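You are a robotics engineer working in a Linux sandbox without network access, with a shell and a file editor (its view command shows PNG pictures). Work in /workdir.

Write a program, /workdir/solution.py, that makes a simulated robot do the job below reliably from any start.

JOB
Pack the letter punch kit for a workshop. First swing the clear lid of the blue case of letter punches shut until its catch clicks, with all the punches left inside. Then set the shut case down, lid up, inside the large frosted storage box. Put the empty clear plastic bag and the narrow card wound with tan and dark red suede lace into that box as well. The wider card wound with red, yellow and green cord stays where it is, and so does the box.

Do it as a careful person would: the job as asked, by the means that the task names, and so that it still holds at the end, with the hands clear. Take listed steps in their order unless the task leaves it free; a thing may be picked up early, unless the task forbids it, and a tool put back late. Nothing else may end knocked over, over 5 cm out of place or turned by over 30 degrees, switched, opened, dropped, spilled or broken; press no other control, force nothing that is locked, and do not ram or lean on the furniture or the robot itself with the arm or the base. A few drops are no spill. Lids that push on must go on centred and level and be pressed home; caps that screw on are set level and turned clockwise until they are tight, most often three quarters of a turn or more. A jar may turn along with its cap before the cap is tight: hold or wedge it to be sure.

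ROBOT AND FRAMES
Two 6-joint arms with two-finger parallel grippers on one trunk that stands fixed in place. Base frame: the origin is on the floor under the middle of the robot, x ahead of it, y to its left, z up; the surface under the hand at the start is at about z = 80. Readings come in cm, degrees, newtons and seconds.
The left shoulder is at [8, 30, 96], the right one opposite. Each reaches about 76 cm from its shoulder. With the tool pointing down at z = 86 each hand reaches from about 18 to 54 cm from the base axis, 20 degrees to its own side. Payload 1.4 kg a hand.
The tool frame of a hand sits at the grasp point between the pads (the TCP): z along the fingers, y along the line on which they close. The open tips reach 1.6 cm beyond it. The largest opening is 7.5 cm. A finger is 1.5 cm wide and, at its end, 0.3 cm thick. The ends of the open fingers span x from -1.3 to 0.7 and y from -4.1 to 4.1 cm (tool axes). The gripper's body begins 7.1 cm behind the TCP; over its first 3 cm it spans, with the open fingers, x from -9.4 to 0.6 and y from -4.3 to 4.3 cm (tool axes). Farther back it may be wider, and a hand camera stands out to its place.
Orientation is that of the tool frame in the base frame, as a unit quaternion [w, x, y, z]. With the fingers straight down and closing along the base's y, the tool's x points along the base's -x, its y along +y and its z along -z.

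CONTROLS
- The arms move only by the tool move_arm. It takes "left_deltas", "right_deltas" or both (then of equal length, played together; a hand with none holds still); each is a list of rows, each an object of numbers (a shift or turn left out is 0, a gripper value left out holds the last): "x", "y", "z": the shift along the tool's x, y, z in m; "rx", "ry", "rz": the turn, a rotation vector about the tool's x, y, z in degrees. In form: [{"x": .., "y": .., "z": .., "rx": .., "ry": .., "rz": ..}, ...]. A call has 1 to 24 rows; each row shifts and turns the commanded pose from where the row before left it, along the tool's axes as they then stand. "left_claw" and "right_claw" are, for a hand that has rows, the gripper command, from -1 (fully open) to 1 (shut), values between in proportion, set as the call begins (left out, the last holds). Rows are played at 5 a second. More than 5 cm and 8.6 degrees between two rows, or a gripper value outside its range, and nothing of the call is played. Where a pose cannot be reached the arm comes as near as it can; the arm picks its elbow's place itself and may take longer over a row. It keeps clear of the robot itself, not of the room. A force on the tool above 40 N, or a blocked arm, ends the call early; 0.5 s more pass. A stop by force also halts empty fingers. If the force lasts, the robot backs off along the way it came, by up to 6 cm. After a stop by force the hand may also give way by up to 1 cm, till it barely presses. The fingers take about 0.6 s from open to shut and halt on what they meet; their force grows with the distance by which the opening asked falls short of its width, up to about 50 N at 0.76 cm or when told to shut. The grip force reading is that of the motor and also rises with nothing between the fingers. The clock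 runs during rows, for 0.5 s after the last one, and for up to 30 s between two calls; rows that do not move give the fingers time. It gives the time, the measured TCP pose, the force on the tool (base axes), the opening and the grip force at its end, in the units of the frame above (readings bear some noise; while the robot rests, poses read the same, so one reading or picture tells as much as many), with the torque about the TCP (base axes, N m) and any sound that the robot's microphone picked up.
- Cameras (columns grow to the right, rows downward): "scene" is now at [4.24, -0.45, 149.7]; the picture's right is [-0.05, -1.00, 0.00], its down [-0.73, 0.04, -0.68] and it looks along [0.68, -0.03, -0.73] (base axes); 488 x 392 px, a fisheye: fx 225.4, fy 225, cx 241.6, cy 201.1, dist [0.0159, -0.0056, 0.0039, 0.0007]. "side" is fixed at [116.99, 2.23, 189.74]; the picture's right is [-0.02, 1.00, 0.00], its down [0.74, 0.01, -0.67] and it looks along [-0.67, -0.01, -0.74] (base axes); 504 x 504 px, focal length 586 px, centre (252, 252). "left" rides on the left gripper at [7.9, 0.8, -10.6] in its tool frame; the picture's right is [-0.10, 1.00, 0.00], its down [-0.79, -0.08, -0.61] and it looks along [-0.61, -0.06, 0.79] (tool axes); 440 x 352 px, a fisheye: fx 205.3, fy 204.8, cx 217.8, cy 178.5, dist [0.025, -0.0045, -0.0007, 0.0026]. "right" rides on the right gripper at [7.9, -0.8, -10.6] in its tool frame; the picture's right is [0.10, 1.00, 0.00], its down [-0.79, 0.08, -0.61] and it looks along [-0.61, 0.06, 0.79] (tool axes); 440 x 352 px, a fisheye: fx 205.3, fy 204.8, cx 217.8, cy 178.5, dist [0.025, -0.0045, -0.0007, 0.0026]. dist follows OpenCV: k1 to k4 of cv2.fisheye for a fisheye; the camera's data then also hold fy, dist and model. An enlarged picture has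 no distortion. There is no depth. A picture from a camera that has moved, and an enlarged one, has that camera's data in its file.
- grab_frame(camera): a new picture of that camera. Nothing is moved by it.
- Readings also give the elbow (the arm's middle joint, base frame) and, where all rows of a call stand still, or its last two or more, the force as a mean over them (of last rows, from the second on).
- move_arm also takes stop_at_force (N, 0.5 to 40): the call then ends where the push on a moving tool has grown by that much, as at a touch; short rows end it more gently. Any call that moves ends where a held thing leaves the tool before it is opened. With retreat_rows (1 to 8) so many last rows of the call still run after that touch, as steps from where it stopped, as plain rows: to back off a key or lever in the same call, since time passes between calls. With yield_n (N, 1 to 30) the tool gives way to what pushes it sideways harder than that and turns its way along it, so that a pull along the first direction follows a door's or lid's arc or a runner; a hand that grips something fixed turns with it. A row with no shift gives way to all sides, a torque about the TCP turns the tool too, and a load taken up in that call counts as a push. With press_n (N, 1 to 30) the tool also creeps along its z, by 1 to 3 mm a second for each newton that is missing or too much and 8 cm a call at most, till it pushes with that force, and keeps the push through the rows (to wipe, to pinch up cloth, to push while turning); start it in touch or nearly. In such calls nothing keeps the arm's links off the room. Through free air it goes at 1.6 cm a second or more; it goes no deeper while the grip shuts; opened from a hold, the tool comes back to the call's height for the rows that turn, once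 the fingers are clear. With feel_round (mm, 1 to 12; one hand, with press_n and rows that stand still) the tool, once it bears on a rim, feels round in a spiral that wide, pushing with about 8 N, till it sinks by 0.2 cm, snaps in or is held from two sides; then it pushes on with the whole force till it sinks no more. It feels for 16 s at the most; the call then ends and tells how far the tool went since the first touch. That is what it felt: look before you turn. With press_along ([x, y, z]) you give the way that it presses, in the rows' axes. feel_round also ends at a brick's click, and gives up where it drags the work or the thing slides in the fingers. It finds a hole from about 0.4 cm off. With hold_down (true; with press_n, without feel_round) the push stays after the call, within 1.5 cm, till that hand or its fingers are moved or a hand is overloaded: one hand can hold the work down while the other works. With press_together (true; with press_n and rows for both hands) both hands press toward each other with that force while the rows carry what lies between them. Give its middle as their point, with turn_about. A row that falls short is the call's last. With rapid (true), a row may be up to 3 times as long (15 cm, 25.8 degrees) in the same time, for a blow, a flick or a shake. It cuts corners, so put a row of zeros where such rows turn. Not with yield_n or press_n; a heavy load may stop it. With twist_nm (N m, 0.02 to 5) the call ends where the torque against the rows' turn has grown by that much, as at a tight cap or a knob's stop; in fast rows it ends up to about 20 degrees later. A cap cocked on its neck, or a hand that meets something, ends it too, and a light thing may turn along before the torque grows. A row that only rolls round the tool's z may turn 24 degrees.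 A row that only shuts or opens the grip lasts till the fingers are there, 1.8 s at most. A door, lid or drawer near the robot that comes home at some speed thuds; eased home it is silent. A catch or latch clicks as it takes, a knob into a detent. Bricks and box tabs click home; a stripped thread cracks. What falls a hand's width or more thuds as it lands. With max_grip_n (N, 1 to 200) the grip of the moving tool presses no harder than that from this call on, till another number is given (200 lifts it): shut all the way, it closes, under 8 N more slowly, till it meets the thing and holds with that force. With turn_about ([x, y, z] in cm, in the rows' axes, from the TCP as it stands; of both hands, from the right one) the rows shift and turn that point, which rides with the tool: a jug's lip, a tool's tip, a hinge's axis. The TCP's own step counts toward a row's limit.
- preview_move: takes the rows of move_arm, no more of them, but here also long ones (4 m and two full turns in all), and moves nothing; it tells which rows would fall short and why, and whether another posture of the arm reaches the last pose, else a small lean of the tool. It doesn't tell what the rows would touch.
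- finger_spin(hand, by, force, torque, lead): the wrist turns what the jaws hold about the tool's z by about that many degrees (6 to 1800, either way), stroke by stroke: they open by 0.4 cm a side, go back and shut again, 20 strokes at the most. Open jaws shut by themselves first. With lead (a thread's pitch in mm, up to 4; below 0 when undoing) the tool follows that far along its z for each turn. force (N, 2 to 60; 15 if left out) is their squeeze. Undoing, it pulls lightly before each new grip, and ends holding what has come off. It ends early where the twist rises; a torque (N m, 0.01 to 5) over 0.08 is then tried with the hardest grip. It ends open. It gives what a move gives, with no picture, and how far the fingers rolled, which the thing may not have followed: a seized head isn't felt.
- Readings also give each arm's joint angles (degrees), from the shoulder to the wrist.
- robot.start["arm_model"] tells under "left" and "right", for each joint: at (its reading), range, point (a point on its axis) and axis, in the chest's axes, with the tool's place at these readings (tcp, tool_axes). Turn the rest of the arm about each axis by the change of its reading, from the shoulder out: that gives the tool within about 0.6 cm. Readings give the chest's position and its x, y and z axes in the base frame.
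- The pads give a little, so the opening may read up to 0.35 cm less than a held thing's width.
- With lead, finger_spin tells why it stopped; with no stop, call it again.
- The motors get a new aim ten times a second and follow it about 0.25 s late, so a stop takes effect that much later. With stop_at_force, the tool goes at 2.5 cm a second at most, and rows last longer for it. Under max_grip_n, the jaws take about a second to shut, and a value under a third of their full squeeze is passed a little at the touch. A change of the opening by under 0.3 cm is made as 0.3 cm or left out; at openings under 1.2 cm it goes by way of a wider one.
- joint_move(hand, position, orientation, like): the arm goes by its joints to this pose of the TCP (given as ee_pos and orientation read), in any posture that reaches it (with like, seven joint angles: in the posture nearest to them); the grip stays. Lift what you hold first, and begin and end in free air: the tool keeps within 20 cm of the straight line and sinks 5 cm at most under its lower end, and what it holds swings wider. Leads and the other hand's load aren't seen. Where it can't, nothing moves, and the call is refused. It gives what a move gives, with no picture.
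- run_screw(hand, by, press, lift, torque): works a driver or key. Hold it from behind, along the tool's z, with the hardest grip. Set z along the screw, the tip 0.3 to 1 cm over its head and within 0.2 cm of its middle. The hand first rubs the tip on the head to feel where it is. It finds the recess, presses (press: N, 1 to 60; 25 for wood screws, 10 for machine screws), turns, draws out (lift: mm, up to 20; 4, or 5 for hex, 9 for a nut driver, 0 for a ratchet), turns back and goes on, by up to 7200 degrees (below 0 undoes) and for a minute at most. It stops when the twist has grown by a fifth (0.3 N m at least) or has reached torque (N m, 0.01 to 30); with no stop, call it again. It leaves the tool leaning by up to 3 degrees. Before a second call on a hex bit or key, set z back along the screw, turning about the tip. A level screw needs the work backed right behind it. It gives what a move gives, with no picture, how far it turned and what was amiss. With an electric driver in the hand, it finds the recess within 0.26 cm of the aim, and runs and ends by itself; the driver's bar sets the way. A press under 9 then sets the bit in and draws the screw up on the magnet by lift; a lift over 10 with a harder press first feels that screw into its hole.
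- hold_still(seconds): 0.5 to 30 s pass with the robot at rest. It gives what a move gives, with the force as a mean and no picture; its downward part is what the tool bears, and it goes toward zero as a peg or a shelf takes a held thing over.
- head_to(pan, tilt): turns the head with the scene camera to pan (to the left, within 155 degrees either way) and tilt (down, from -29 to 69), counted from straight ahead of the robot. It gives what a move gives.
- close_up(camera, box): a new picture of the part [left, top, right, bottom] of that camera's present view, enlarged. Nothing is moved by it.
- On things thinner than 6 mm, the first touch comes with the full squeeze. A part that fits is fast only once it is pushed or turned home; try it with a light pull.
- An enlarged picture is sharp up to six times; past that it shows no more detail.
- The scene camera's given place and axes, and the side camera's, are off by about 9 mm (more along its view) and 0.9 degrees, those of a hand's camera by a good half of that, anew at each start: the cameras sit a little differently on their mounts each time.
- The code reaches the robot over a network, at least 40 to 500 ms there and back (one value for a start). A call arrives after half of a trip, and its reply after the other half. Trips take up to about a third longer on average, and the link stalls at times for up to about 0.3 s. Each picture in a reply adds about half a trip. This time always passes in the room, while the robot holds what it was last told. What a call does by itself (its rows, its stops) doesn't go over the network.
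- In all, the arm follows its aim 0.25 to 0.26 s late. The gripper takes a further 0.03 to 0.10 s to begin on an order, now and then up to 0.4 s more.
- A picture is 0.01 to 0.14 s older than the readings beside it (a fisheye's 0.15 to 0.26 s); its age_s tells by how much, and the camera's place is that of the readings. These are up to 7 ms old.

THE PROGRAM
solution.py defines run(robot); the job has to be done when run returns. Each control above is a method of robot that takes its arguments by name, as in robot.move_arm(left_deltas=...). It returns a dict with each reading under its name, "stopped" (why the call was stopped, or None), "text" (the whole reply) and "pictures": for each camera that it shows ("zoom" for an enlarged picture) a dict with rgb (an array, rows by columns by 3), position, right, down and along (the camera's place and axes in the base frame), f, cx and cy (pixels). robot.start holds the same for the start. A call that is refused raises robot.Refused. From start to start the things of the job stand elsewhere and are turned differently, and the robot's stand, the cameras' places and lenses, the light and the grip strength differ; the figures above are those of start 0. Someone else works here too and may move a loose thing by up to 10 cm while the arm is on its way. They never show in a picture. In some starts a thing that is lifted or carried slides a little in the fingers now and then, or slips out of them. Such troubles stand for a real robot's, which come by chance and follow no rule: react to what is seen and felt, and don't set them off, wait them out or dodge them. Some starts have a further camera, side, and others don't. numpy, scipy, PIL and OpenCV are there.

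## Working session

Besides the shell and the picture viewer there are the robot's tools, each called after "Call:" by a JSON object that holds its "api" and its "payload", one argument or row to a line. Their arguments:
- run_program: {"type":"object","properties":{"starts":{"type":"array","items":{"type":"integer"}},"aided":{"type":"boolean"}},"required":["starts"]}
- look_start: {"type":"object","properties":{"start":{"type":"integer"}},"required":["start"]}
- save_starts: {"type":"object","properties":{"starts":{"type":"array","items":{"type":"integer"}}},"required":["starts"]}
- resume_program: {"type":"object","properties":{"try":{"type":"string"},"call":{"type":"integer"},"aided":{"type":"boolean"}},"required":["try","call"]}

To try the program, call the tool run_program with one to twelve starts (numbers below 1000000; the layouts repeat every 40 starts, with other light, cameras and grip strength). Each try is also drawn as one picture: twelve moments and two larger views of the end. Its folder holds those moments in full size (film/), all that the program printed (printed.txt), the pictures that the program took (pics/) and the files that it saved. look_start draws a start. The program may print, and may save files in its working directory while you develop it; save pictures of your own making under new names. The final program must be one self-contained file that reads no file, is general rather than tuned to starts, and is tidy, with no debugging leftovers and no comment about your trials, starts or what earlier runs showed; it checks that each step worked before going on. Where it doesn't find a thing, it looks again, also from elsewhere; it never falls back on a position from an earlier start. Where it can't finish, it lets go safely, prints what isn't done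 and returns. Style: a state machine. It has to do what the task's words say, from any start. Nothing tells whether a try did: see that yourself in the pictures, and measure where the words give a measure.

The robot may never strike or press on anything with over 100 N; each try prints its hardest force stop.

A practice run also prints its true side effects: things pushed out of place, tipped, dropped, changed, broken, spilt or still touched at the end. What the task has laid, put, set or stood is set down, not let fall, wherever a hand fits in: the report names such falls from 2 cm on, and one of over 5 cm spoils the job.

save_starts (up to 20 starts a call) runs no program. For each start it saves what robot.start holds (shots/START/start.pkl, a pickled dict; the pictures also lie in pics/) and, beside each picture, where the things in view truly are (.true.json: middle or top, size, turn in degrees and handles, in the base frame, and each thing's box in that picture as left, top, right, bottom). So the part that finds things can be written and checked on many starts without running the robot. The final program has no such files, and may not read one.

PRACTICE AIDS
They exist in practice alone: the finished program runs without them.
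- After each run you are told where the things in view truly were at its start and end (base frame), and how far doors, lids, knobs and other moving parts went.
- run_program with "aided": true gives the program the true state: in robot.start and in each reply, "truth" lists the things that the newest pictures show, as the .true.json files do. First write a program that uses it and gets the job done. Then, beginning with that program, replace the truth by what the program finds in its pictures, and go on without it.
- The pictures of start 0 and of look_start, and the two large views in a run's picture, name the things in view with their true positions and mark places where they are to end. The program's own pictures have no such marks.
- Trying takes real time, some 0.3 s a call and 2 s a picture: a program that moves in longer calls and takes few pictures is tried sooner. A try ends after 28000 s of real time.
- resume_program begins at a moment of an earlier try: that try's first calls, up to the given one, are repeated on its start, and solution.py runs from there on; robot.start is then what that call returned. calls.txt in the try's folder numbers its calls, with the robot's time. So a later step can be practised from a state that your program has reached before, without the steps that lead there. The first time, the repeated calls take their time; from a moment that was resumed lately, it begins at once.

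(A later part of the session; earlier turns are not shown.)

```bash
cd /workdir; cp solution.py dev/final_v5.py; md5sum solution.py; sed -n 1,420p solution.py
```

```text
ad17fb44abde5dddc4f0017fbe1eb1cf  solution.py
"""Packs the letter punch kit: latches the case, then puts it, the bag and the lace card into the storage box.

The scene camera surveys the bench while the arms are folded away. A planner picks the hand, the grasp and the
place for each thing, by way of a free spot on the table where one hand cannot do it at once. The hand cameras
steer the last part of each approach, and a new survey checks every step before the next one begins.
"""
from collections import Counter
from dataclasses import dataclass, field, replace
from enum import Enum, auto
from itertools import product

import cv2
import numpy as np
from scipy import ndimage, optimize
from scipy.spatial.transform import Rotation

# All lengths are in cm and all angles in degrees, in the base frame unless said otherwise.
TABLE_Z = 80.0
TRAVEL_Z = 96.0
BENCH_LOW, BENCH_HIGH = (20.0, -70.0), (66.0, 70.0)
UP = np.array([0.0, 0.0, 1.0])
FINGERS_DOWN = np.diag([-1.0, 1.0, -1.0])
FINGERTIP = np.array([0.0, 0.0, 1.6])
MOST_DROOP = 6.0
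REACH = 58.0


# ---------------------------------------------------------------- geometry

def rot(vector):
    return Rotation.from_rotvec(vector, degrees=True).as_matrix()


def rotvec(matrix):
    return Rotation.from_matrix(matrix).as_rotvec(degrees=True)


def heading(yaw):
    return np.array([np.cos(np.radians(yaw)), np.sin(np.radians(yaw)), 0.0])


def azimuth(vector):
    return float(np.degrees(np.arctan2(vector[1], vector[0])))


def outside(points, half):
    """Signed distance from a rectangle round the origin, measured along its axes."""
    return (np.abs(points[..., :2]) - half).max(-1)


def tool_axes(yaw, tilt=0.0):
    """Fingers down with the hand camera facing along yaw, then tipped forward by tilt."""
    return rot(yaw * UP) @ rot([0.0, -tilt, 0.0]) @ FINGERS_DOWN


@dataclass
class Pose:
    p: np.ndarray
    R: np.ndarray = field(default_factory=lambda: np.eye(3))

    @staticmethod
    def flat(x, y, z, yaw):
        return Pose(np.array([x, y, z], float), rot(yaw * UP))

    @property
    def yaw(self):
        return azimuth(self.R[:, 0])

    @property
    def slope(self):
        return float(np.degrees(np.arccos(np.clip(self.R[2, 2], -1, 1))))

    def __call__(self, points):
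        return np.asarray(points, float) @ self.R.T + self.p

    def __matmul__(self, other):
        return Pose(self(other.p), self.R @ other.R)

    def inverse(self):
        return Pose(-self.R.T @ self.p, self.R.T)

    def moved(self, shift, turn=(0.0, 0.0, 0.0)):
        return Pose(self.p + shift, rot(turn) @ self.R)

    def toward(self, other, share):
        return self.moved(share * (other.p - self.p), share * rotvec(other.R @ self.R.T))


# ---------------------------------------------------------------- arms

class Kinematics:
    """A base turn, three parallel pitch joints, a side swing and a roll."""

    def __init__(self, model, chest):
        used = [i for i, axis in enumerate(model["axis"]) if any(axis)]
        self.at = np.array(model["at"])[used]
        self.low, self.high = np.array(model["range"])[used].T
        self.points = np.array(model["point"])[used] + chest
        self.axes = np.array(model["axis"])[used]
        self.axes /= np.linalg.norm(self.axes, axis=1, keepdims=True)
        self.tool = Pose(np.array(model["tcp"]) + chest,
                         Rotation.from_matrix(np.array(model["tool_axes"]).T).as_matrix())
        self.base = self.points[0]
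        wrist = self.points[5] + self.axes[5] * ((self.points[4] - self.points[5]) @ self.axes[5])
        self.wrist = self.tool.inverse()(wrist)
        bearing, *_, centre = self._split(self.tool.p, self.tool.R)
        outward = heading(np.degrees(bearing))
        shoulder, elbow, joint = [(q - self.base) @ outward + 1j * q[2] for q in self.points[1:4]]
        self.shoulder = shoulder
        self.lengths = np.abs([elbow - shoulder, joint - elbow, centre - joint])
        self.signs = np.sign([self.axes[0, 2], 1, 1, 1, self.axes[4] @ outward,
                              self.axes[5] @ self.tool.R[:, 2]])
        self.offsets = self.at - self.signs * self._angles(self.tool.p, self.tool.R)

    def _split(self, p, R):
        wrist = p + R @ self.wrist - self.base * [1, 1, 0]
        bearing = np.arctan2(wrist[..., 1], wrist[..., 0])
        c, s = np.cos(bearing)[..., None], np.sin(bearing)[..., None]
        out, side = c * R[..., 0, :] + s * R[..., 1, :], c * R[..., 1, :] - s * R[..., 0, :]
        hand = np.arctan2(R[..., 2, 2], out[..., 2])
        hand = np.where(hand > np.pi / 2, hand - 2 * np.pi, hand)
        centre = np.hypot(wrist[..., 0], wrist[..., 1]) + 1j * wrist[..., 2]
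        return bearing, hand, np.arcsin(np.clip(side[..., 2], -1, 1)), np.arctan2(side[..., 0], side[..., 1]), centre

    def _angles(self, p, R):
        bearing, hand, swing, roll, centre = self._split(p, R)
        upper, fore, last = self.lengths
        span = centre - last * np.exp(1j * hand) - self.shoulder
        cosine = (np.abs(span) ** 2 - upper ** 2 - fore ** 2) / (2 * upper * fore)
        bend = np.arccos(np.clip(cosine, -1, 1))
        lift = np.angle(span) + np.arctan2(fore * np.sin(bend), upper + fore * np.cos(bend))
        return np.degrees(np.stack([bearing, -lift, bend, lift - bend - hand, swing, roll], -1))

    def joints(self, p, R):
        return self.offsets + self.signs * self._angles(p, R)

    def margin(self, p, R):
        """Degrees that the joint nearest to a limit has left; the way to a stretched elbow counts alike."""
        angles = self._angles(p, R)
        joints = self.offsets + self.signs * angles
        upper, fore, _ = self.lengths
        slack = upper + fore - np.abs(upper + fore * np.exp(1j * np.radians(angles[..., 2])))
        return np.minimum(np.minimum(joints - self.low, self.high - joints).min(-1), 2.5 * slack - 2)

    def pose(self, joints):
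        chain = Pose(np.zeros(3))
        for axis, point, angle in zip(self.axes, self.points, joints - self.at):
            turn = rot(axis * angle)
            chain = chain @ Pose(point - turn @ point, turn)
        return chain @ self.tool

    def leaned(self, pose, angle):
        """The pose with the fingers tipped away from the arm's base."""
        return pose.moved(0.0, angle * heading(azimuth(pose.p - self.base) - 90))

    def least_lean(self, pose, room):
        """The smallest lean that leaves the joints so much room, or else the best one."""
        angles = np.arange(-30.0, 61.0)
        turns = rot(angles[:, None] * heading(azimuth(pose.p - self.base) - 90))
        return angles[np.argmax(np.minimum(self.margin(pose.p, turns @ pose.R), room) - 0.03 * np.abs(angles))]

    def within_reach(self, pose):
        """The pose, rolled and leaned no more than it takes to keep the joints off their limits."""
        roll = self.joints(pose.p, pose.R)[5]
        excess = roll - np.clip(roll, self.low[5] + 3, self.high[5] - 3)
        pose = Pose(pose.p, pose.R @ rot(-self.signs[5] * excess * UP))
        return self.leaned(pose, self.least_lean(pose, 1.5))


class Link:
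    """The robot's controls together with the latest readings."""

    def __init__(self, robot):
        self.robot = robot
        self.readings = robot.start
        self.clicks = 0

    def call(self, control, **arguments):
        reply = getattr(self.robot, control)(**arguments)
        if "clock" in reply:
            self.readings = reply
            self.clicks += any(line.startswith("heard") and "click" in line
                               for line in reply["text"].splitlines())
        return reply

    def picture(self, camera, box=None):
        if box is None:
            return Picture.read(self.call("grab_frame", camera=camera)["pictures"][camera])
        return Picture.read(self.call("close_up", camera=camera, box=box)["pictures"]["zoom"])


class Hand:
    """An arm, with its aim: the commanded pose, which the soft arm follows only roughly."""

    def __init__(self, link, side):
        self.link, self.side = link, side
        self.sign = 1 if side == "left" else -1
        self.arm = Kinematics(link.readings["arm_model"][side], np.array(link.readings["chest position"]))
        self.aim = self.pose
        self.droop = np.zeros((2, 3))
        self.parked = False
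        self.shut = False
        self.settled = True

    @property
    def pose(self):
        w, x, y, z = self.link.readings[self.side + "_orientation"]
        return Pose(np.array(self.link.readings[self.side + "_ee_pos"]),
                    Rotation.from_quat([x, y, z, w]).as_matrix())

    @property
    def width(self):
        return self.link.readings[self.side + "_width"]

    @property
    def loaded(self):
        """Whether something is between the shut fingers. On thin film the motor may read next to no force."""
        pressing = self.link.readings[self.side + "_finger_force"] > 2.0
        return self.shut and self.width > 0.05 and (pressing or self.width < 0.6)

    def overlook(self, point, R):
        """A pose at travelling height, facing as R does, from which the camera looks steeply down on a point."""
        yaw = azimuth(np.cross(R[:, 1], UP))
        down = Pose(point - 2 * heading(yaw), tool_axes(yaw))
        options = []
        for lean in range(-30, 60, 3):
            R = self.arm.leaned(down, lean).R
            pose = Pose(down.p + R[:, 2] * (TRAVEL_Z - point[2]) / R[2, 2], R)
            options.append((min(self.arm.margin(pose.p, R), 6.0) - 0.03 * abs(lean), pose))
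        return max(options, key=lambda option: option[0])[1]

    def tucked(self, bearing):
        """A pose close to the shoulder, in which the arm can turn without sweeping the bench."""
        return Pose(self.arm.base * [1, 1, 0] + 24 * heading(bearing) + 99 * UP, tool_axes(bearing))

    def _play(self, poses, still, **options):
        rows, way = [], [self.aim, *poses]
        for step in (a.inverse() @ b for a, b in zip(way, poses)):
            rows.append(dict(zip(("x", "y", "z", "rx", "ry", "rz"), map(float, [*step.p / 100, *rotvec(step.R)]))))
        reply = self.link.call("move_arm", **{self.side + "_deltas": rows + [{}] * still}, **options)
        finished = not reply["stopped"] and "out of reach" not in reply["text"]
        self.aim = way[-1] if finished else self.pose
        self.settled = False
        return finished

    def settle(self):
        """Wait till the arm has stopped swaying."""
        for _ in range(8):
            if not self.settled:
                before = self.pose.p
                self.link.call("hold_still", seconds=0.6)
                self.settled = np.linalg.norm(self.pose.p - before) < 0.08
        self.settled = True

    def follow(self, poses, speed=4.0, still=0, **options):
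        """Go through the poses, easing in and out; speed is in cm a row. False if stopped."""
        way = [self.aim, *map(self.arm.within_reach, poses)]
        bends = np.abs(np.diff([self.arm.joints(pose.p, pose.R)[1:3] for pose in way], axis=0)).max(1)
        costs = [max(np.linalg.norm(b.p - a.p) / speed, bend / (1.3 * speed),
                     np.linalg.norm(rotvec(b.R @ a.R.T)) / min(7.5, 3.5 * speed), 1e-6)
                 for a, b, bend in zip(way, way[1:], bends)]
        marks = np.r_[0.0, np.cumsum(costs)]
        calls = int(np.ceil(marks[-1] / 18))
        count = int(np.ceil(marks[-1] / calls + 1.6))
        pace = np.minimum(1.0, 0.4 * np.minimum(np.arange(1, count + 1), np.arange(count, 0, -1)))
        for call in range(calls):
            places = np.interp((call + np.cumsum(pace) / pace.sum()) * marks[-1] / calls, marks, range(len(way)))
            legs = np.minimum(places.astype(int), len(way) - 2)
            steps = [way[i].toward(way[i + 1], place - i) for i, place in zip(legs, places)]
            if not self._play(steps, still, **options):
                return False
        return True

    def grip(self, opening, force=200):
        claw = float(np.clip(1 - opening / 3.75, -1, 1))
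        self._play([], 6, **{self.side + "_claw": claw, "max_grip_n": force})
        self.shut = opening == 0

    def column(self, start, height):
        """Poses straight up from start, leaning just as much as the reach needs."""
        poses, lean = [], 0.0
        for z in np.linspace(start.p[2], height, int(abs(height - start.p[2]) / 1.5) + 2)[1:]:
            pose = Pose(np.r_[start.p[:2], z], start.R)
            lean = max(lean, self.arm.least_lean(pose, 4.0), key=abs)
            poses.append(self.arm.leaned(pose, lean))
        return poses

    def rise(self, height, **options):
        return self.aim.p[2] > height - 0.3 or self.follow(self.column(self.aim, height), **options)

    def swing(self, start, goal):
        """Poses from start to goal by the joints, never sagging between the two."""
        first, last = (self.arm.joints(pose.p, pose.R) for pose in (start, goal))
        poses = []
        for share in np.linspace(0, 1, 12)[1:-1]:
            pose = self.arm.pose(first + share * (last - first))
            pose.p[2] = start.p[2] + share * (goal.p[2] - start.p[2])
            poses.append(pose)
        return poses + [goal]

    def corner(self, pose):
        """The tucked pose by way of which the hand goes between its parking place and a pose over the bench."""
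        return self.tucked(min(self.sign * azimuth(pose.p - self.arm.base), 30.0) * self.sign)

    def travel(self, *goals):
        """Go through poses at travelling height."""
        if not self.rise(TRAVEL_Z, speed=2.5):
            return False
        way = [self.aim, *([self.corner(goals[0])] if self.parked else []), *goals]
        self.parked = False
        return self.follow([pose for a, b in zip(way, way[1:]) for pose in self.swing(a, b)], still=1)

    def come_down(self, goal, speed):
        """Go on at the present height till over the goal, and from there straight down to it."""
        column = self.column(goal, self.aim.p[2])
        return self.follow(self.swing(self.aim, column[-1]) + column[-2::-1] + [goal], speed=speed, still=1)

    def park(self):
        """Fold the arm away beside the robot. There it hardly droops, so its pose also tells its aim."""
        for _ in range(3):
            if not self.parked:
                self.parked = self.travel(self.corner(self.aim), self.tucked(95.0 * self.sign))
                self.parked &= bool(np.linalg.norm(self.pose.p - self.aim.p) < 5.0)
                self.aim = self.pose

    def creep(self, shift):
        return self.follow([self.aim.moved(shift)], speed=1.2, still=1)

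    def nudge(self, goal, gain=1.0):
        """Go to goal, allowing for a running mean of how far the soft arm rests from its aim."""
        pose = self.pose
        self.droop += gain * (np.array([pose.p - self.aim.p, rotvec(pose.R @ self.aim.R.T)]) - self.droop)
        self.droop = np.clip(self.droop, -MOST_DROOP, MOST_DROOP)
        return self.follow([goal.moved(*-self.droop)], speed=1.5, still=1)

    @property
    def lag(self):
        """How far the hand stands above its aim: it grows as the hand comes to bear on something."""
        return self.pose.p[2] - self.aim.p[2]

    def lower(self, goal):
        """Sink to a point in short steps, or till the hand comes to bear; gives the height that is left."""
        free = max(self.lag, 0.0)
        for _ in range(int((self.pose.p[2] - goal[2]) / 1.1) + 3):
            miss = goal - self.pose.p
            if miss[2] > -0.25 or self.lag > free + 1.3:
                break
            if not self.creep(np.r_[0.5 * miss[:2], max(miss[2], -1.1)]):
                break
        return self.pose.p[2] - goal[2]

    def touch_down(self, lowest):
        """Sink till the hand stands still and bears a little on what is under it, but not below lowest."""
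        while self.pose.p[2] > lowest:
            before = self.pose.p[2]
            if not self.creep(-0.7 * UP) or self.lag > (0.9 if before - self.pose.p[2] < 0.2 else 2.2):
                break


# ---------------------------------------------------------------- pictures

@dataclass
class Picture:
    rgb: np.ndarray
    camera: Pose
    focal: np.ndarray
    centre: np.ndarray
    fisheye: list

    @staticmethod
    def read(data):
        axes = Rotation.from_matrix(np.array([data["right"], data["down"], data["along"]]).T).as_matrix()
        return Picture(data["rgb"].astype(np.float32), Pose(np.array(data["position"]), axes),
                       np.array([data["f"], data.get("fy", data["f"])]), np.array([data["cx"], data["cy"]]),
                       data["dist"] if data.get("model") == "fisheye" else None)

    def project(self, points):
        local = self.camera.inverse()(points)
        if self.fisheye is None:
            return self.centre + self.focal * local[..., :2] / np.maximum(local[..., 2:], 1e-3)
        radius = np.maximum(np.linalg.norm(local[..., :2], axis=-1, keepdims=True), 1e-9)
        angle = np.minimum(np.arctan2(radius, local[..., 2:]), 1.5)
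        bent = angle * np.polyval([*self.fisheye[::-1], 1.0], angle ** 2)
        return self.centre + self.focal * local[..., :2] * bent / radius

    def sample(self, points):
        """Colours at a two-dimensional array of points; not a number outside the picture."""
        pixels = self.project(points).astype(np.float32)
        return cv2.remap(self.rgb, pixels, None, cv2.INTER_LINEAR, borderValue=(np.nan,) * 4)

    def blurred(self, sigma):
        return replace(self, rgb=cv2.GaussianBlur(self.rgb, (0, 0), sigma))


def polyline(corners, spacing=1.2):
    corners = np.array(corners, float)
    return np.vstack([np.linspace(a, b, int(np.linalg.norm(b - a) / spacing) + 2)
                      for a, b in zip(corners, corners[1:])])


def edge(start, end, bright, spacing=0.4):
    """Points along a straight edge, each with the direction to its bright side and that of the edge."""
    points = polyline([start, end], spacing)
    along = (points[-1] - points[0]) / np.linalg.norm(points[-1] - points[0])
    normal = bright - along * (along @ bright)
    return np.stack(np.broadcast_arrays(points, normal / np.linalg.norm(normal), along), 1)


def fit_edges(picture, pose, edges, tone, reaches, doubt, smear=0.0):
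    """Move a model's edges onto those of the picture; gives the pose and the share of points that agree.

    tone turns colours into brightness, reaches are the search widths of the rounds, doubt is how far
    the pose may be off in three shifts and three turns, and smear averages along the edges.
    """
    points, normals, tangents = edges.transpose(1, 0, 2)
    doubt, change = np.array(doubt, float), np.zeros(6)

    def moved(amounts):
        return pose.moved(amounts[:3] * doubt[:3], amounts[3:] * doubt[3:])
```

```bash
cd /workdir; grep -n "^==\|reach\|held\|width" runs/044_start253/log.txt | cut -c1-200 | head -150
```

```text
1:== PREPARE
14:== SURVEY
23:== DECIDE
24:== SHUT_LID
43:== SURVEY
55:== DECIDE
56:== PLAN
59:== APPROACH case left src [38.8 11.8 80. ] 0 tgt [40.  9. 80.] 105 table tilt 15
69:== ALIGN
85:== GRASP
93:== LIFT
96:   > held 0.63 <-0.11 -0.32 -0.18 y-0.3 t[-1.   1.4]> 
97:== CARRY
100:   > held 0.65 <-0.02 -0.02 0.00 y0.0 t[-0.3  0.4]> 
101:== SET_DOWN
105:   > held 0.73 <-0.04 -0.22 -0.15 y-0.2 t[-4.   0.6]> 
114:== RELEASE
118:== SURVEY
130:== DECIDE
131:== PLAN
134:== SIGHT_BOX
139:== APPROACH case right src [39.9  8.9 80. ] 107 tgt [ 39.  -12.1  80.3] -179 box tilt 25
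148:== ALIGN
164:== GRASP
172:== LIFT
173:[122] t=239.2 right rows=14 p=[38.56, 6.7, 98.94] lag=[0. 0. 0.] [0. 0. 0.] F=[-0.3, -0.4, -0.6] w=0.0 g=42.2 stopped in row 14 (right hand): the held thing left the tool; the commanded pose is no
174:== RECOVER
176:== SURVEY
187:== DECIDE
188:== PLAN
191:== SIGHT_BOX
196:== APPROACH case right src [39.9  8.4 80. ] 105 tgt [ 39.  -12.1  80.3] -179 box tilt 20
205:== ALIGN
229:== GRASP
237:== LIFT
241:   > held 0.57 <-0.19 -0.23 0.00 y-1.2 t[-0.9  1.7]> 
242:== CARRY
247:   > held 0.54 <-0.04 -0.12 -0.01 y-0.3 t[-0.3  0.5]> 
248:== SET_DOWN
252:   > held 0.63 <-0.10 -0.14 -0.02 y-0.4 t[-0.5  1.2]> 
261:== RELEASE
263:[185] t=351.7 right rows=6 p=[37.96, -13.9, 82.78] lag=[0. 0. 0.] [0. 0. 0.] F=[-0.1, 0.0, -0.2] w=7.51 g=0.1  ["right hand out of reach, approached as far as the arm can: row 1 (row 1: the arm ca
265:== SURVEY
277:== DECIDE
278:== PLAN
282:== APPROACH bag left src [38.6 30.5 80. ] 0 tgt [37.  9. 80.] 90 table tilt 15
288:== ALIGN
290:== GRASP
301:== LIFT
304:== CARRY
306:== SET_DOWN
313:== RELEASE
316:== SURVEY
329:== DECIDE
330:== PLAN
334:== SIGHT_BOX
339:== APPROACH bag right src [37.6 10.3 80. ] 90 tgt [ 39.3 -27.3  80.3] 1 box tilt 30
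344:== ALIGN
346:== GRASP
357:== LIFT
360:== CARRY
364:== SET_DOWN
371:== RELEASE
374:== SURVEY
387:== DECIDE
388:== PLAN
391:== APPROACH card left src [28.9 51.2 80. ] 162 tgt [37.  9. 80.] -60 table tilt 10
398:== ALIGN
406:== GRASP
412:== LIFT
415:== CARRY
418:== SET_DOWN
428:== RELEASE
432:== SURVEY
445:== DECIDE
446:== PLAN
449:== SIGHT_BOX
454:== APPROACH card right src [36.2  7.9 80. ] -61 tgt [ 39.3 -27.4  80.3] -179 box tilt 20
461:== ALIGN
469:== GRASP
476:== LIFT
477:[321] t=649.3 right rows=13 p=[33.18, 4.65, 89.77] lag=[0. 0. 0.] [0. 0. 0.] F=[-0.1, 0.2, 0.5] w=4.24 g=0.1 stopped in row 7 (right hand): the held thing left the tool; the commanded pose is now 
478:== RECOVER
480:== SURVEY
493:== DECIDE
494:== PLAN
497:== SIGHT_BOX
502:== APPROACH card right src [35.5  6.9 80. ] -59 tgt [ 39.3 -27.4  80.3] -179 box tilt 25
509:== ALIGN
517:== GRASP
523:== LIFT
524:[350] t=711.9 right rows=12 p=[33.52, 4.27, 90.48] lag=[0. 0. 0.] [0. 0. 0.] F=[-1.7, -3.4, -1.5] w=3.35 g=0.1 stopped in row 7 (right hand): the held thing left the tool; the commanded pose is no
525:== RECOVER
526:== LIFT
529:== RECOVER
531:== SURVEY
543:== DECIDE
544:== PLAN
547:== SIGHT_BOX
552:== APPROACH card right src [35.4  6.4 80. ] -62 tgt [ 39.3 -27.4  80.3] -179 box tilt 25
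559:== ALIGN
567:== GRASP
574:== LIFT
577:== CARRY
581:== SET_DOWN
591:== RELEASE
595:== SURVEY
608:== DECIDE
```

```bash
cd /workdir; sed -n 1130,1665p solution.py
```

```text
    def survey(self, camera, bench, last_box, expected):
        """Add to the bench what it lacks and the camera shows; expected holds places in the box to look at first."""
        view = camera.whole()
        if bench.box is None and camera is self.scene:
            bench.box = self.box(view, last_box)
        if bench.box is None:
            return
        for kind, find in ((CASE, self.case), (CARD, self.card), (BAG, self.bag)):
            if kind not in bench.things:
                pose = find(camera, view, bench, [bench.box @ expected[kind]] if kind in expected else [])
                if pose is not None:
                    bench.things[kind] = pose if camera is self.scene else pose.moved(-self.offsets.at(pose) * (X + Y))
        bench.room = bench.room or bare_top(view, bench.things)

    def box(self, view, last):
        def guesses():
            if last is not None:
                yield last
            outline = BoxOutline(view, np.array([42.0, 0.0, 85.0]), 1.2)
            turns = [rot(yaw * UP) for yaw in range(-90, 90, 5)]
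            yield from outline.search(BENCH_LOW, BENCH_HIGH, TABLE_Z, turns, 5, 3)

        fits = []
        for guess in guesses():
            picture = self.scene.zoom(guess, BOX_OUTER_RIM + 3, BOX_RIM_Z)
            score, pose = match_box(picture, guess, 4.5, 7.5)
            pose = Pose.flat(*seated(pose, picture, TABLE_Z).p, pose.yaw)
            unmoved = last is not None and np.linalg.norm(pose.p - last.p) < 1.5
            fits.append((score + 0.15 * unmoved, pose))
            if fits[-1][0] > 0.72:
                break
        score, pose = max(fits, key=lambda fit: fit[0])
        return pose if score > 0.58 else None

    @staticmethod
    def case(camera, view, bench, guesses):
        """The pose of the case; the bench is told whether its lid is down."""
        rough = [look.refine(view, look.search(view, BENCH_LOW, BENCH_HIGH, TABLE_Z)[0])
                 for look in (OPEN_CASE, SHUT_CASE)]
        for guess in guesses + [pose for _, pose in sorted(rough, key=lambda fit: -fit[0])]:
            picture = camera.zoom(guess, (11, 11), 9)
            open_score, open_pose = match(OPEN_CASE, picture, guess, 4)
            shut_score, agreement, shut_pose = match_shut_case(picture, guess)
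            sure = shut_score + 0.5 * agreement > (0.8 if bench.in_box(shut_pose) else 1.02)
            bench.lid_down = sure and shut_score > open_score
            if bench.lid_down or (open_score > 0.6 and not bench.in_box(open_pose)):
                return shut_pose if bench.lid_down else open_pose
        return None

    @staticmethod
    def card(camera, view, bench, guesses):
        for guess in guesses + LACE_CARD.search(view, BENCH_LOW, BENCH_HIGH, TABLE_Z, count=3):
            score, pose = match(LACE_CARD, camera.zoom(guess, (9, 9), 2), guess, 3)
            if score > (0.45 if bench.in_box(pose) and any(guess is place for place in guesses) else 0.57):
                return pose
        return None

    def bag(self, _camera, view, bench, guesses):
        """On the table the bag is a pale patch. In the box it only shows as a change between two pictures."""
        def free(points):
            clear = np.any([np.linalg.norm((points - hand.arm.base)[..., :2], axis=-1) < REACH for hand in self.on], 0)
            rays = view.camera.p - points
            for height in (0.0, BOX_RIM_Z / 2, BOX_RIM_Z):
                clear &= outside(bench.box.inverse()(points + height * rays / rays[..., 2:]), BOX_OUTER_RIM) > 0
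            for kind, pose in bench.things.items():
                clear &= outside(pose.inverse()(points), kind.half) > 0
            return clear

        score, pose = find_bag(view, BENCH_LOW, BENCH_HIGH, TABLE_Z, free)
        if self.without_bag is not None and np.allclose(view.camera.R, self.without_bag.camera.R, atol=0.02):
            change, place = find_new_film(self.without_bag, view, bench.box)
            if change > (0.03 if guesses else 0.06) and score < 0.72:
                return place
        if score > 0.68 or guesses:
            return pose if score > 0.68 else None
        if score > bench.faint_bag[0]:
            bench.faint_bag = score, pose
        score, pose = max((find_bag(view, point - 8, point + 8, TABLE_Z, free) for point in self.bag_was_near),
                          key=lambda fit: fit[0], default=(0.0, None))
        return pose if score > 0.45 else None

    def doubts(self, surveyed):
        return sum(np.linalg.norm(surveyed.p - place) < 1.5 for place in self.doubted)

    def sidestep(self, surveyed):
        """A shift of the viewpoint that is new after each look at this place that has failed."""
        doubts = self.doubts(surveyed)
        return 2.5 * heading(100.0 * doubts) * (doubts > 0)

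    def first_look(self, hand, look, surveyed, guess):
        """Where the hand's camera shows a surveyed thing (the bag, if look is None), or None if it is not there.

        Once a second survey has confirmed the place, the thing has not been moved and the hand's view is trusted.
        """
        view = self.on[hand].whole()
        if look is None:
            score, seen = find_bag(view, guess.p - 7, guess.p + 7, guess.p[2])
            seen = Pose(seen.p, guess.R) if score > 0.42 else None
        else:
            near, wide = (match(look, view, guess, reach, 24) for reach in (4, 11))
            rough = [near, wide] if wide[0] > near[0] + 0.08 else [near]
            _, seen = max((self.closer_look(hand, look, pose, False) for _, pose in rough), key=lambda fit: fit[0])
            if seen is None and look is SHUT_CASE:  # glare on the clear lid may mislead the pattern, but not the label
                _, seen = self.closer_look(hand, look, look.refine(view, guess)[1], True)
        if seen is None or (np.linalg.norm(seen.p - guess.p) > 5 and not self.doubts(surveyed)):
            self.doubted.append(surveyed.p)
            return None
        self.offsets.add(surveyed, levelled(seen, hand.pose.p))
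        return seen

    def closer_look(self, hand, look, guess, close):
        """The score and pose of the case or the card in an enlarged picture; no pose if it is not at the guess."""
        camera, kind = self.on[hand], CARD if look is LACE_CARD else CASE
        if not (close and look is SHUT_CASE):
            picture = camera.zoom(guess, np.add(kind.half, 2.5), kind.height)
            score, guess = match(look, picture, guess, 3, 16, close)
            if score < (0.4 if close else 0.5):
                return score, None
            if look is not SHUT_CASE:
                return score, guess
        agreement, pose = camera.label(guess)
        return agreement, pose if agreement > (0.45 if close else 0.6) else None

    def box_from_hand(self, hand, surveyed):
        guess = self.offsets.expected(surveyed)
        score, pose = match_box(self.on[hand].whole(), guess, 4.5, 7.5, True)
        pose = levelled(pose, hand.pose.p)
        if score < 0.5 or np.linalg.norm(pose.p - guess.p) > 5.5:
            return None
        self.offsets.add(surveyed, pose)
        return pose

    def box_moved(self, box):
        """Whether the scene camera shows the box clearly better somewhere else than where it stood."""
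        picture = self.scene.zoom(box, BOX_OUTER_RIM + 10, BOX_RIM_Z)
        here, _ = match_box(picture, box, 0.8, 2.5)
        there, pose = match_box(picture, box, 11.0, 15)
        return there > max(here + 0.2, 0.55) and np.linalg.norm(seated(pose, picture, TABLE_Z).p - box.p) > 3.0

    def case_in_hand(self, hand, grasp):
        """The tool's pose in the frame of the case that it holds, unless the camera sees the label edge on."""
        hand.settle()
        agreement, case = self.on[hand].label(hand.pose @ grasp.inverse(), slides=(1.5, 3.0))
        seen = case.inverse() @ hand.pose
        edge_on = seen(self.on[hand].mount.p)[2] < LID_TOP + 3.0
        slide = seen.p[2] - grasp.p[2]
        return grasp if edge_on or agreement < 0.58 - 0.02 * slide else seen


# ---------------------------------------------------------------- the job

class State(Enum):
    PREPARE = auto()
    SURVEY = auto()
    SEARCH = auto()
    DECIDE = auto()
    SHUT_LID = auto()
    PLAN = auto()
    DRAW_CLEAR = auto()
    SIGHT_BOX = auto()
    APPROACH = auto()
    ALIGN = auto()
    GRASP = auto()
    LIFT = auto()
    CARRY = auto()
    SET_DOWN = auto()
    RELEASE = auto()
    RECOVER = auto()
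    GIVE_UP = auto()
    DONE = auto()


SURVEY_HEAD = dict(pan=0, tilt=60)
OTHER_HEADS = (dict(pan=30, tilt=55), dict(pan=-30, tilt=55), dict(pan=0, tilt=48))
MOST_TRIES = 12
MOST_REGRASPS = 3
MOST_DRAGS = 4
MOST_FAULTS = 5

# Sideways offsets for the attempts to get the open fingers down on both sides of a thing.
ENTRY_OFFSETS = (0.0, -0.12, 0.12, -0.24, 0.24, 0.0)
ENTRY_TOLERANCE = 0.1

# How far the aim goes on below a touch, so that the soft arm presses hard enough to draw a thing along.
DRAG_PRESS = 1.5


class Job:
    """A state machine: each state is a method that does one step, checks it and names the next state."""

    def __init__(self, robot):
        self.link = Link(robot)
        self.hands = [Hand(self.link, "left"), Hand(self.link, "right")]
        self.eyes = Eyes(self.link, self.hands)
        self.planner = Planner(self.hands, self.eyes.offsets)
        self.bench = Bench()
        self.last_box = None
        self.latched = False
        self.released = {}  # where each thing was set down, in the box's frame
        self.packed = {}    # where each thing was then seen, in the box's frame
        self.given_up = set()
        self.tries = Counter()
        self.transfer = None

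    def run(self):
        state = State.PREPARE
        while state is not State.DONE:
            try:
                state = self.step(state)
            except (self.link.robot.Refused, LookupError, ValueError) as fault:
                print(f"The step {state.name} broke off: {fault}")
                if state is State.GIVE_UP:
                    break
                state = State.GIVE_UP if self.out_of_tries("fault", MOST_FAULTS) else State.RECOVER
        self.report()

    def step(self, state):
        return getattr(self, state.name.lower())()

    def report(self):
        missing = ["the lid is not latched"] * (not self.latched)
        missing += [f"the {kind.name} was not seen in the box" for kind in KINDS if kind not in self.packed]
        print("Not done: " + "; ".join(missing) if missing else "The kit is packed.")

    def out_of_tries(self, step, most=MOST_TRIES):
        self.tries[step] += 1
        return self.tries[step] > most

    def grasp_failed(self):
        self.planner.failed.append(self.transfer)
        return State.RECOVER

    def leave(self, kind, reason):
        print(f"The {kind.name} could not be {reason}.")
        self.given_up.add(kind)
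        return State.PLAN

    def next_kind(self):
        return next((kind for kind in KINDS if kind not in self.packed and kind not in self.given_up), None)

    def unseen(self):
        return [kind for kind in KINDS if kind not in self.bench.things and kind not in self.packed]

    def prepare(self):
        for hand in self.hands:
            hand.grip(7.5)
            hand.park()
            self.eyes.on[hand].calibrate()
        self.link.call("head_to", **SURVEY_HEAD)
        return State.SURVEY

    def survey(self):
        for hand in self.hands:
            hand.park()
        self.last_box, self.bench = self.bench.box or self.last_box, Bench()
        self.eyes.survey(self.eyes.scene, self.bench, self.last_box, self.released)
        return State.SEARCH if self.bench.box is None or self.unseen() else State.DECIDE

    def other_views(self):
        for head in (*OTHER_HEADS, SURVEY_HEAD):
            self.link.call("head_to", **head)
            yield self.eyes.scene
        for hand in self.hands if self.bench.box is not None else ():
            hand.grip(7.5)
            for bearing in (-35 * hand.sign, 20 * hand.sign):
                hand.travel(Pose(hand.tucked(bearing).p + 8 * UP, tool_axes(bearing, 15)))
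                yield self.eyes.on[hand]
            hand.park()

    def search(self):
        """Look for what the survey missed, with the head turned and from the hands."""
        for camera in self.other_views():
            self.eyes.survey(camera, self.bench, self.last_box, self.released)
            if self.bench.box is not None and not self.unseen():
                break
        self.link.call("head_to", **SURVEY_HEAD)
        for hand in self.hands:
            hand.park()
        _, faint_bag = self.bench.faint_bag
        if faint_bag is not None and BAG in self.unseen():
            self.bench.things[BAG] = faint_bag
        return State.GIVE_UP if self.bench.box is None else State.DECIDE

    def decide(self):
        """Note what has been seen in the box, and choose the next step of the job."""
        bench = self.bench
        if CASE in bench.things and CASE not in self.packed and not bench.lid_down:
            self.latched = False
        if BAG in bench.things and not bench.in_box(bench.things[BAG]):
            self.eyes.bag_was_near.append(bench.things[BAG].p)
        for kind in set(self.unseen()) & set(self.released):
            print(f"The {kind.name} was set down in the box and shows nowhere else, but cannot be made out there.")
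            self.packed[kind] = self.released[kind]
        for kind in KINDS:
            hidden = kind not in bench.things or (kind is CASE and not bench.in_box(bench.things[kind]))
            if hidden and kind in self.packed:
                bench.things[kind] = bench.box @ self.packed[kind]
            elif kind in bench.things and kind in self.released and bench.in_box(bench.things[kind]):
                self.packed[kind] = bench.box.inverse() @ bench.things[kind]
            else:
                self.packed.pop(kind, None)
        if set(self.packed) == {CASE} and abs(self.packed[CASE].p[1]) < 4.6 and not self.out_of_tries("room", 2):
            del self.packed[CASE]  # it leaves too little room beside it
        if self.latched and len(self.packed) == len(KINDS):
            return State.DONE
        if not self.latched:
            on_table = CASE in bench.things and not bench.in_box(bench.things[CASE])
            return State.SHUT_LID if on_table else State.GIVE_UP
        return State.PLAN

    def begin_stroke(self, hand, way, look, thing):
        """Look at a thing and bring the shut fingertips over the start of a way; gives the way by that look."""
        hand.grip(7.5)
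        hand.travel(hand.overlook(thing([1.0, 0.0, 3.0]) + self.eyes.sidestep(thing), way[0].R))
        seen = self.eyes.first_look(hand, look, thing, self.eyes.offsets.expected(thing))
        if seen is None:
            return None
        way = [Pose((levelled(seen, hand.pose.p) @ thing.inverse())(pose.p), pose.R) for pose in way]
        hand.grip(0.0)
        return way if hand.come_down(way[0].moved(6 * UP), 2.5) else None

    def shut_lid(self):
        """Draw the lid forward with the shut fingertips and press its front down till the catch clicks."""
        if self.out_of_tries("lid"):
            return State.GIVE_UP
        case, lid_down, clicks = self.bench.things[CASE], self.bench.lid_down, self.link.clicks
        hand, way = self.planner.lid_sweep(case, lid_down)
        way = self.begin_stroke(hand, way, SHUT_CASE if lid_down else OPEN_CASE, case)
        if way is not None and hand.lower(way[0].p) < 3.0 and hand.follow(way, speed=1.2):
            for depth in (2.4, 1.0, 1.0, 1.0):
                if not hand.follow([hand.aim.moved(-depth * UP)], speed=0.5, still=1) or self.link.clicks > clicks:
                    break
        self.latched = self.link.clicks > clicks
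        return State.SURVEY

    def plan(self):
        """Plan for the next thing. One that has dropped into the box is taken up again and set down properly."""
        bench = self.bench
        kind = self.next_kind()
        if kind is None or CASE in self.given_up:
            return State.GIVE_UP
        self.released.pop(kind, None)
        seen = kind in bench.things
        dropped_in = seen and bench.in_box(bench.things[kind])
        self.transfer = self.planner.plan(bench, kind) if seen and not self.out_of_tries(kind) else None
        if self.transfer is None and dropped_in:
            print(f"The {kind.name} seems to lie in the box, but could not be set down anew.")
            self.released[kind] = bench.box.inverse() @ bench.things[kind]
            return State.DECIDE
        if self.transfer is None:
            return State.DRAW_CLEAR if seen else self.leave(kind, "found")
        if kind is BAG and not dropped_in:
            self.eyes.without_bag = self.eyes.scene.whole()
            if not self.transfer.into_box:
                self.eyes.bag_was_near.append(self.transfer.target.p)
        self.transfer.hand.grip(7.5)
        return State.SIGHT_BOX if self.transfer.into_box else State.APPROACH

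    def draw_clear(self):
        """Press the shut fingertips on a thing that no grasp fits, as beside the box, and draw it to a better place."""
        kind = self.next_kind()
        spent = self.out_of_tries((kind, "drag"), MOST_DRAGS) or self.tries[kind] > MOST_TRIES
        drag = None if spent else self.planner.drag(self.bench, kind)
        if drag is None:
            return self.leave(kind, "moved")
        hand, way = drag
        way = self.begin_stroke(hand, way, kind.look, self.bench.things[kind])
        if way is not None:
            hand.lower(way[0].p + UP)
            hand.touch_down(way[0].p[2] - kind.height)
            pressed = hand.aim.moved(-DRAG_PRESS * UP)
            if hand.follow([pressed, pressed.moved(way[1].p - way[0].p)], speed=1.0, still=1):
                hand.creep((way[1].p - hand.pose.p) * (X + Y))
        return State.SURVEY

    def sight_box(self):
        """Look at the box with the hand that will go into it, to have the target in that arm's own terms."""
        transfer, hand = self.transfer, self.transfer.hand
        hand.travel(self.planner.box_view(hand, self.bench.box, transfer.release_pose()))
        box = self.eyes.box_from_hand(hand, self.bench.box)
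        if box is not None:
            transfer.shift = box @ self.bench.box.inverse()
        return State.APPROACH

    def entry_pose(self, clearance):
        """The tool's pose with the fingertips so far above the place where they are to pass the thing's top."""
        transfer = self.transfer
        tips = np.r_[transfer.grasp(FINGERTIP)[:2], transfer.kind.height] + ENTRY_OFFSETS[transfer.attempts] * X
        R = transfer.seen.R @ transfer.grasp.R
        return Pose(transfer.seen(tips) + clearance * UP - R @ FINGERTIP, R)

    def approach(self):
        """Find the thing from well above it. In the box the clear bag does not show, so there the survey has to do."""
        transfer, kind, hand = self.transfer, self.transfer.kind, self.transfer.hand
        offsets, in_box = self.eyes.offsets, self.bench.in_box(transfer.source)
        guess = transfer.shift @ transfer.source if in_box and transfer.shift else offsets.expected(transfer.source)
        top = guess(kind.height * UP) + self.eyes.sidestep(transfer.source)
        hand.travel(hand.overlook(top, guess.R @ transfer.grasp.R))
        hidden = in_box and kind is BAG
        transfer.seen = guess if hidden else self.eyes.first_look(hand, kind.look, transfer.source, guess)
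        if transfer.seen is None:
            return self.grasp_failed()
        transfer.shift = transfer.shift or Pose(offsets.at(transfer.target))
        return State.ALIGN if hand.come_down(self.entry_pose(kind.clearances[0]), 2.5) else self.grasp_failed()

    def align(self):
        """Come down step by step, steering the fingertips by a look at each step."""
        transfer, kind, hand = self.transfer, self.transfer.kind, self.transfer.hand
        last = len(kind.clearances) - 1
        for step, clearance in enumerate(kind.clearances):
            if kind.look is not None:
                _, transfer.seen = self.eyes.closer_look(hand, kind.look, transfer.seen, True)
            if transfer.seen is None:
                return self.grasp_failed()
            goal = self.entry_pose(kind.clearances[min(step + 1, last)])
            miss = goal(FINGERTIP) - hand.pose(FINGERTIP)
            if step == last or (clearance < 1.0 and abs(miss @ goal.R[:, 1]) < ENTRY_TOLERANCE):
                break
            if not (hand.nudge(goal) if step == 0 else hand.creep(miss)):
                return self.grasp_failed()
        return State.GRASP

    def grasp(self):
        """Sink the open fingers beside the thing and shut them; if they land on it instead, aim anew."""
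        transfer, kind, hand = self.transfer, self.transfer.kind, self.transfer.hand
        depth = kind.height - transfer.grasp(FINGERTIP)[2]
        goal = self.entry_pose(-depth)(FINGERTIP) - hand.pose.R @ FINGERTIP
        short_by_sight = hand.lower(goal)
        short_by_survey = hand.pose(FINGERTIP)[2] - transfer.source(transfer.grasp(FINGERTIP))[2]
        if min(short_by_sight, short_by_survey + 0.7) > (1.0 if kind is CARD else 1.6):
            transfer.attempts += 1
            if transfer.attempts == len(ENTRY_OFFSETS):
                return self.grasp_failed()
            hand.creep((self.entry_pose(kind.clearances[0]).p[2] - hand.aim.p[2] + 0.5) * UP)
            return State.ALIGN
        hand.grip(0.0, kind.force)
        if not kind.widths[0] < hand.width < kind.widths[1]:
            hand.grip(7.5)
            return self.grasp_failed()
        grasp = transfer.seen.inverse() @ hand.pose
        transfer.grasp = Pose(np.r_[0.0, grasp.p[1:]], transfer.grasp.R)
        return State.LIFT

    def check_grasp(self):
        """Allow for the case having slid or turned in the fingers."""
        transfer = self.transfer
        if transfer.kind is CASE:
            seen = self.eyes.case_in_hand(transfer.hand, transfer.grasp)
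            transfer.grasp = self.planner.regripped(self.bench, transfer, seen)

    def lift(self):
        """Lift the thing straight up. A case that has slid toward the fingertips is put back and gripped anew."""
        transfer, kind, hand = self.transfer, self.transfer.kind, self.transfer.hand
        width, depth = hand.width, transfer.grasp.p[2]
        if not (hand.rise(kind.carry_z + kind.sag, speed=2.0) and hand.rise(kind.carry_z - hand.lag) and hand.loaded):
            return State.RECOVER
        self.check_grasp()
        slid = kind is CASE and (hand.width < width - 0.15 or transfer.grasp.p[2] > depth + 1.2)
        if slid and not self.out_of_tries("regrasp", MOST_REGRASPS):
            transfer.turn_back()
        return State.CARRY

    def carry(self):
        transfer, kind, hand = self.transfer, self.transfer.kind, self.transfer.hand
        above = hand.column(transfer.release_pose().moved((3.0 + kind.sag) * UP), hand.aim.p[2])[-1]
        if not (hand.follow(hand.swing(hand.aim, above), speed=3.0, still=1) and hand.loaded):
            return State.RECOVER
        if transfer.into_box and self.eyes.box_moved(self.bench.box):
            return State.RECOVER
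        self.check_grasp()
        return State.SET_DOWN

    def set_down(self):
        """Go down clear of the box's end wall, close up to it, and sink till the thing stands."""
        transfer, kind, hand = self.transfer, self.transfer.kind, self.transfer.hand
        goal = transfer.release_pose()
        inward = np.zeros(3)
        if kind is CASE and transfer.into_box:
            inward = (self.bench.box.p - transfer.target.p) * [1, 1, 0]
            inward *= 2.0 / np.linalg.norm(inward)
        start = goal.moved(inward + (3.5 + max(kind.sag, -hand.lag)) * UP)
        going = hand.come_down(start, 1.5) and hand.nudge(goal.moved(inward + 2.5 * UP)) and hand.loaded
        if going:
            self.check_grasp()
            goal = transfer.release_pose()
            going = all(hand.nudge(goal.moved(height * UP), 0.6) for height in (1.6, 1.2)) and hand.loaded
        if not going:
            nearly_there = hand.pose.p[2] < goal.p[2] + 4.0
            return State.RELEASE if nearly_there and not self.holding() else State.RECOVER
        if kind is BAG:
            hand.lower(goal.p)
        else:
            hand.touch_down(goal.p[2] - 2.0)
        return State.RELEASE if hand.pose.p[2] < goal.p[2] + 2.2 else self.grasp_failed()

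    def release(self):
        transfer, kind, hand = self.transfer, self.transfer.kind, self.transfer.hand
        if hand.lag > 0.5:
            hand.creep((hand.lag - 0.3) * UP)
        hand.grip(kind.release)
        if self.bench.in_box(transfer.target):
            self.released[kind] = self.bench.box.inverse() @ transfer.target
        elif not transfer.putting_back:
            self.planner.relayed.add(kind)
        hand.follow([hand.aim.moved((kind.height - kind.grip_z + FINGERTIP[2] + 1.8) * UP)], speed=1.0)
        return State.SURVEY

    def holding(self):
        self.link.call("hold_still", seconds=1.0)
        return self.transfer is not None and self.transfer.hand.loaded

    def recover(self):
        """Put a held thing back where it came from, or failing that straight down; then start afresh."""
        transfer = self.transfer
        if not self.holding():
            for hand in self.hands:
                if hand.shut:
                    hand.grip(4.0)
            return State.SURVEY
        if not transfer.putting_back:
            transfer.turn_back()
            return State.LIFT
        transfer.hand.touch_down(TABLE_Z + transfer.kind.grip_z)
        return State.RELEASE

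    def give_up(self):
        if self.holding():
            self.transfer.hand.touch_down(TABLE_Z + self.transfer.kind.grip_z)
            self.release()
        for hand in self.hands:
            hand.park()
        return State.DONE


def run(robot):
    Job(robot).run()
```

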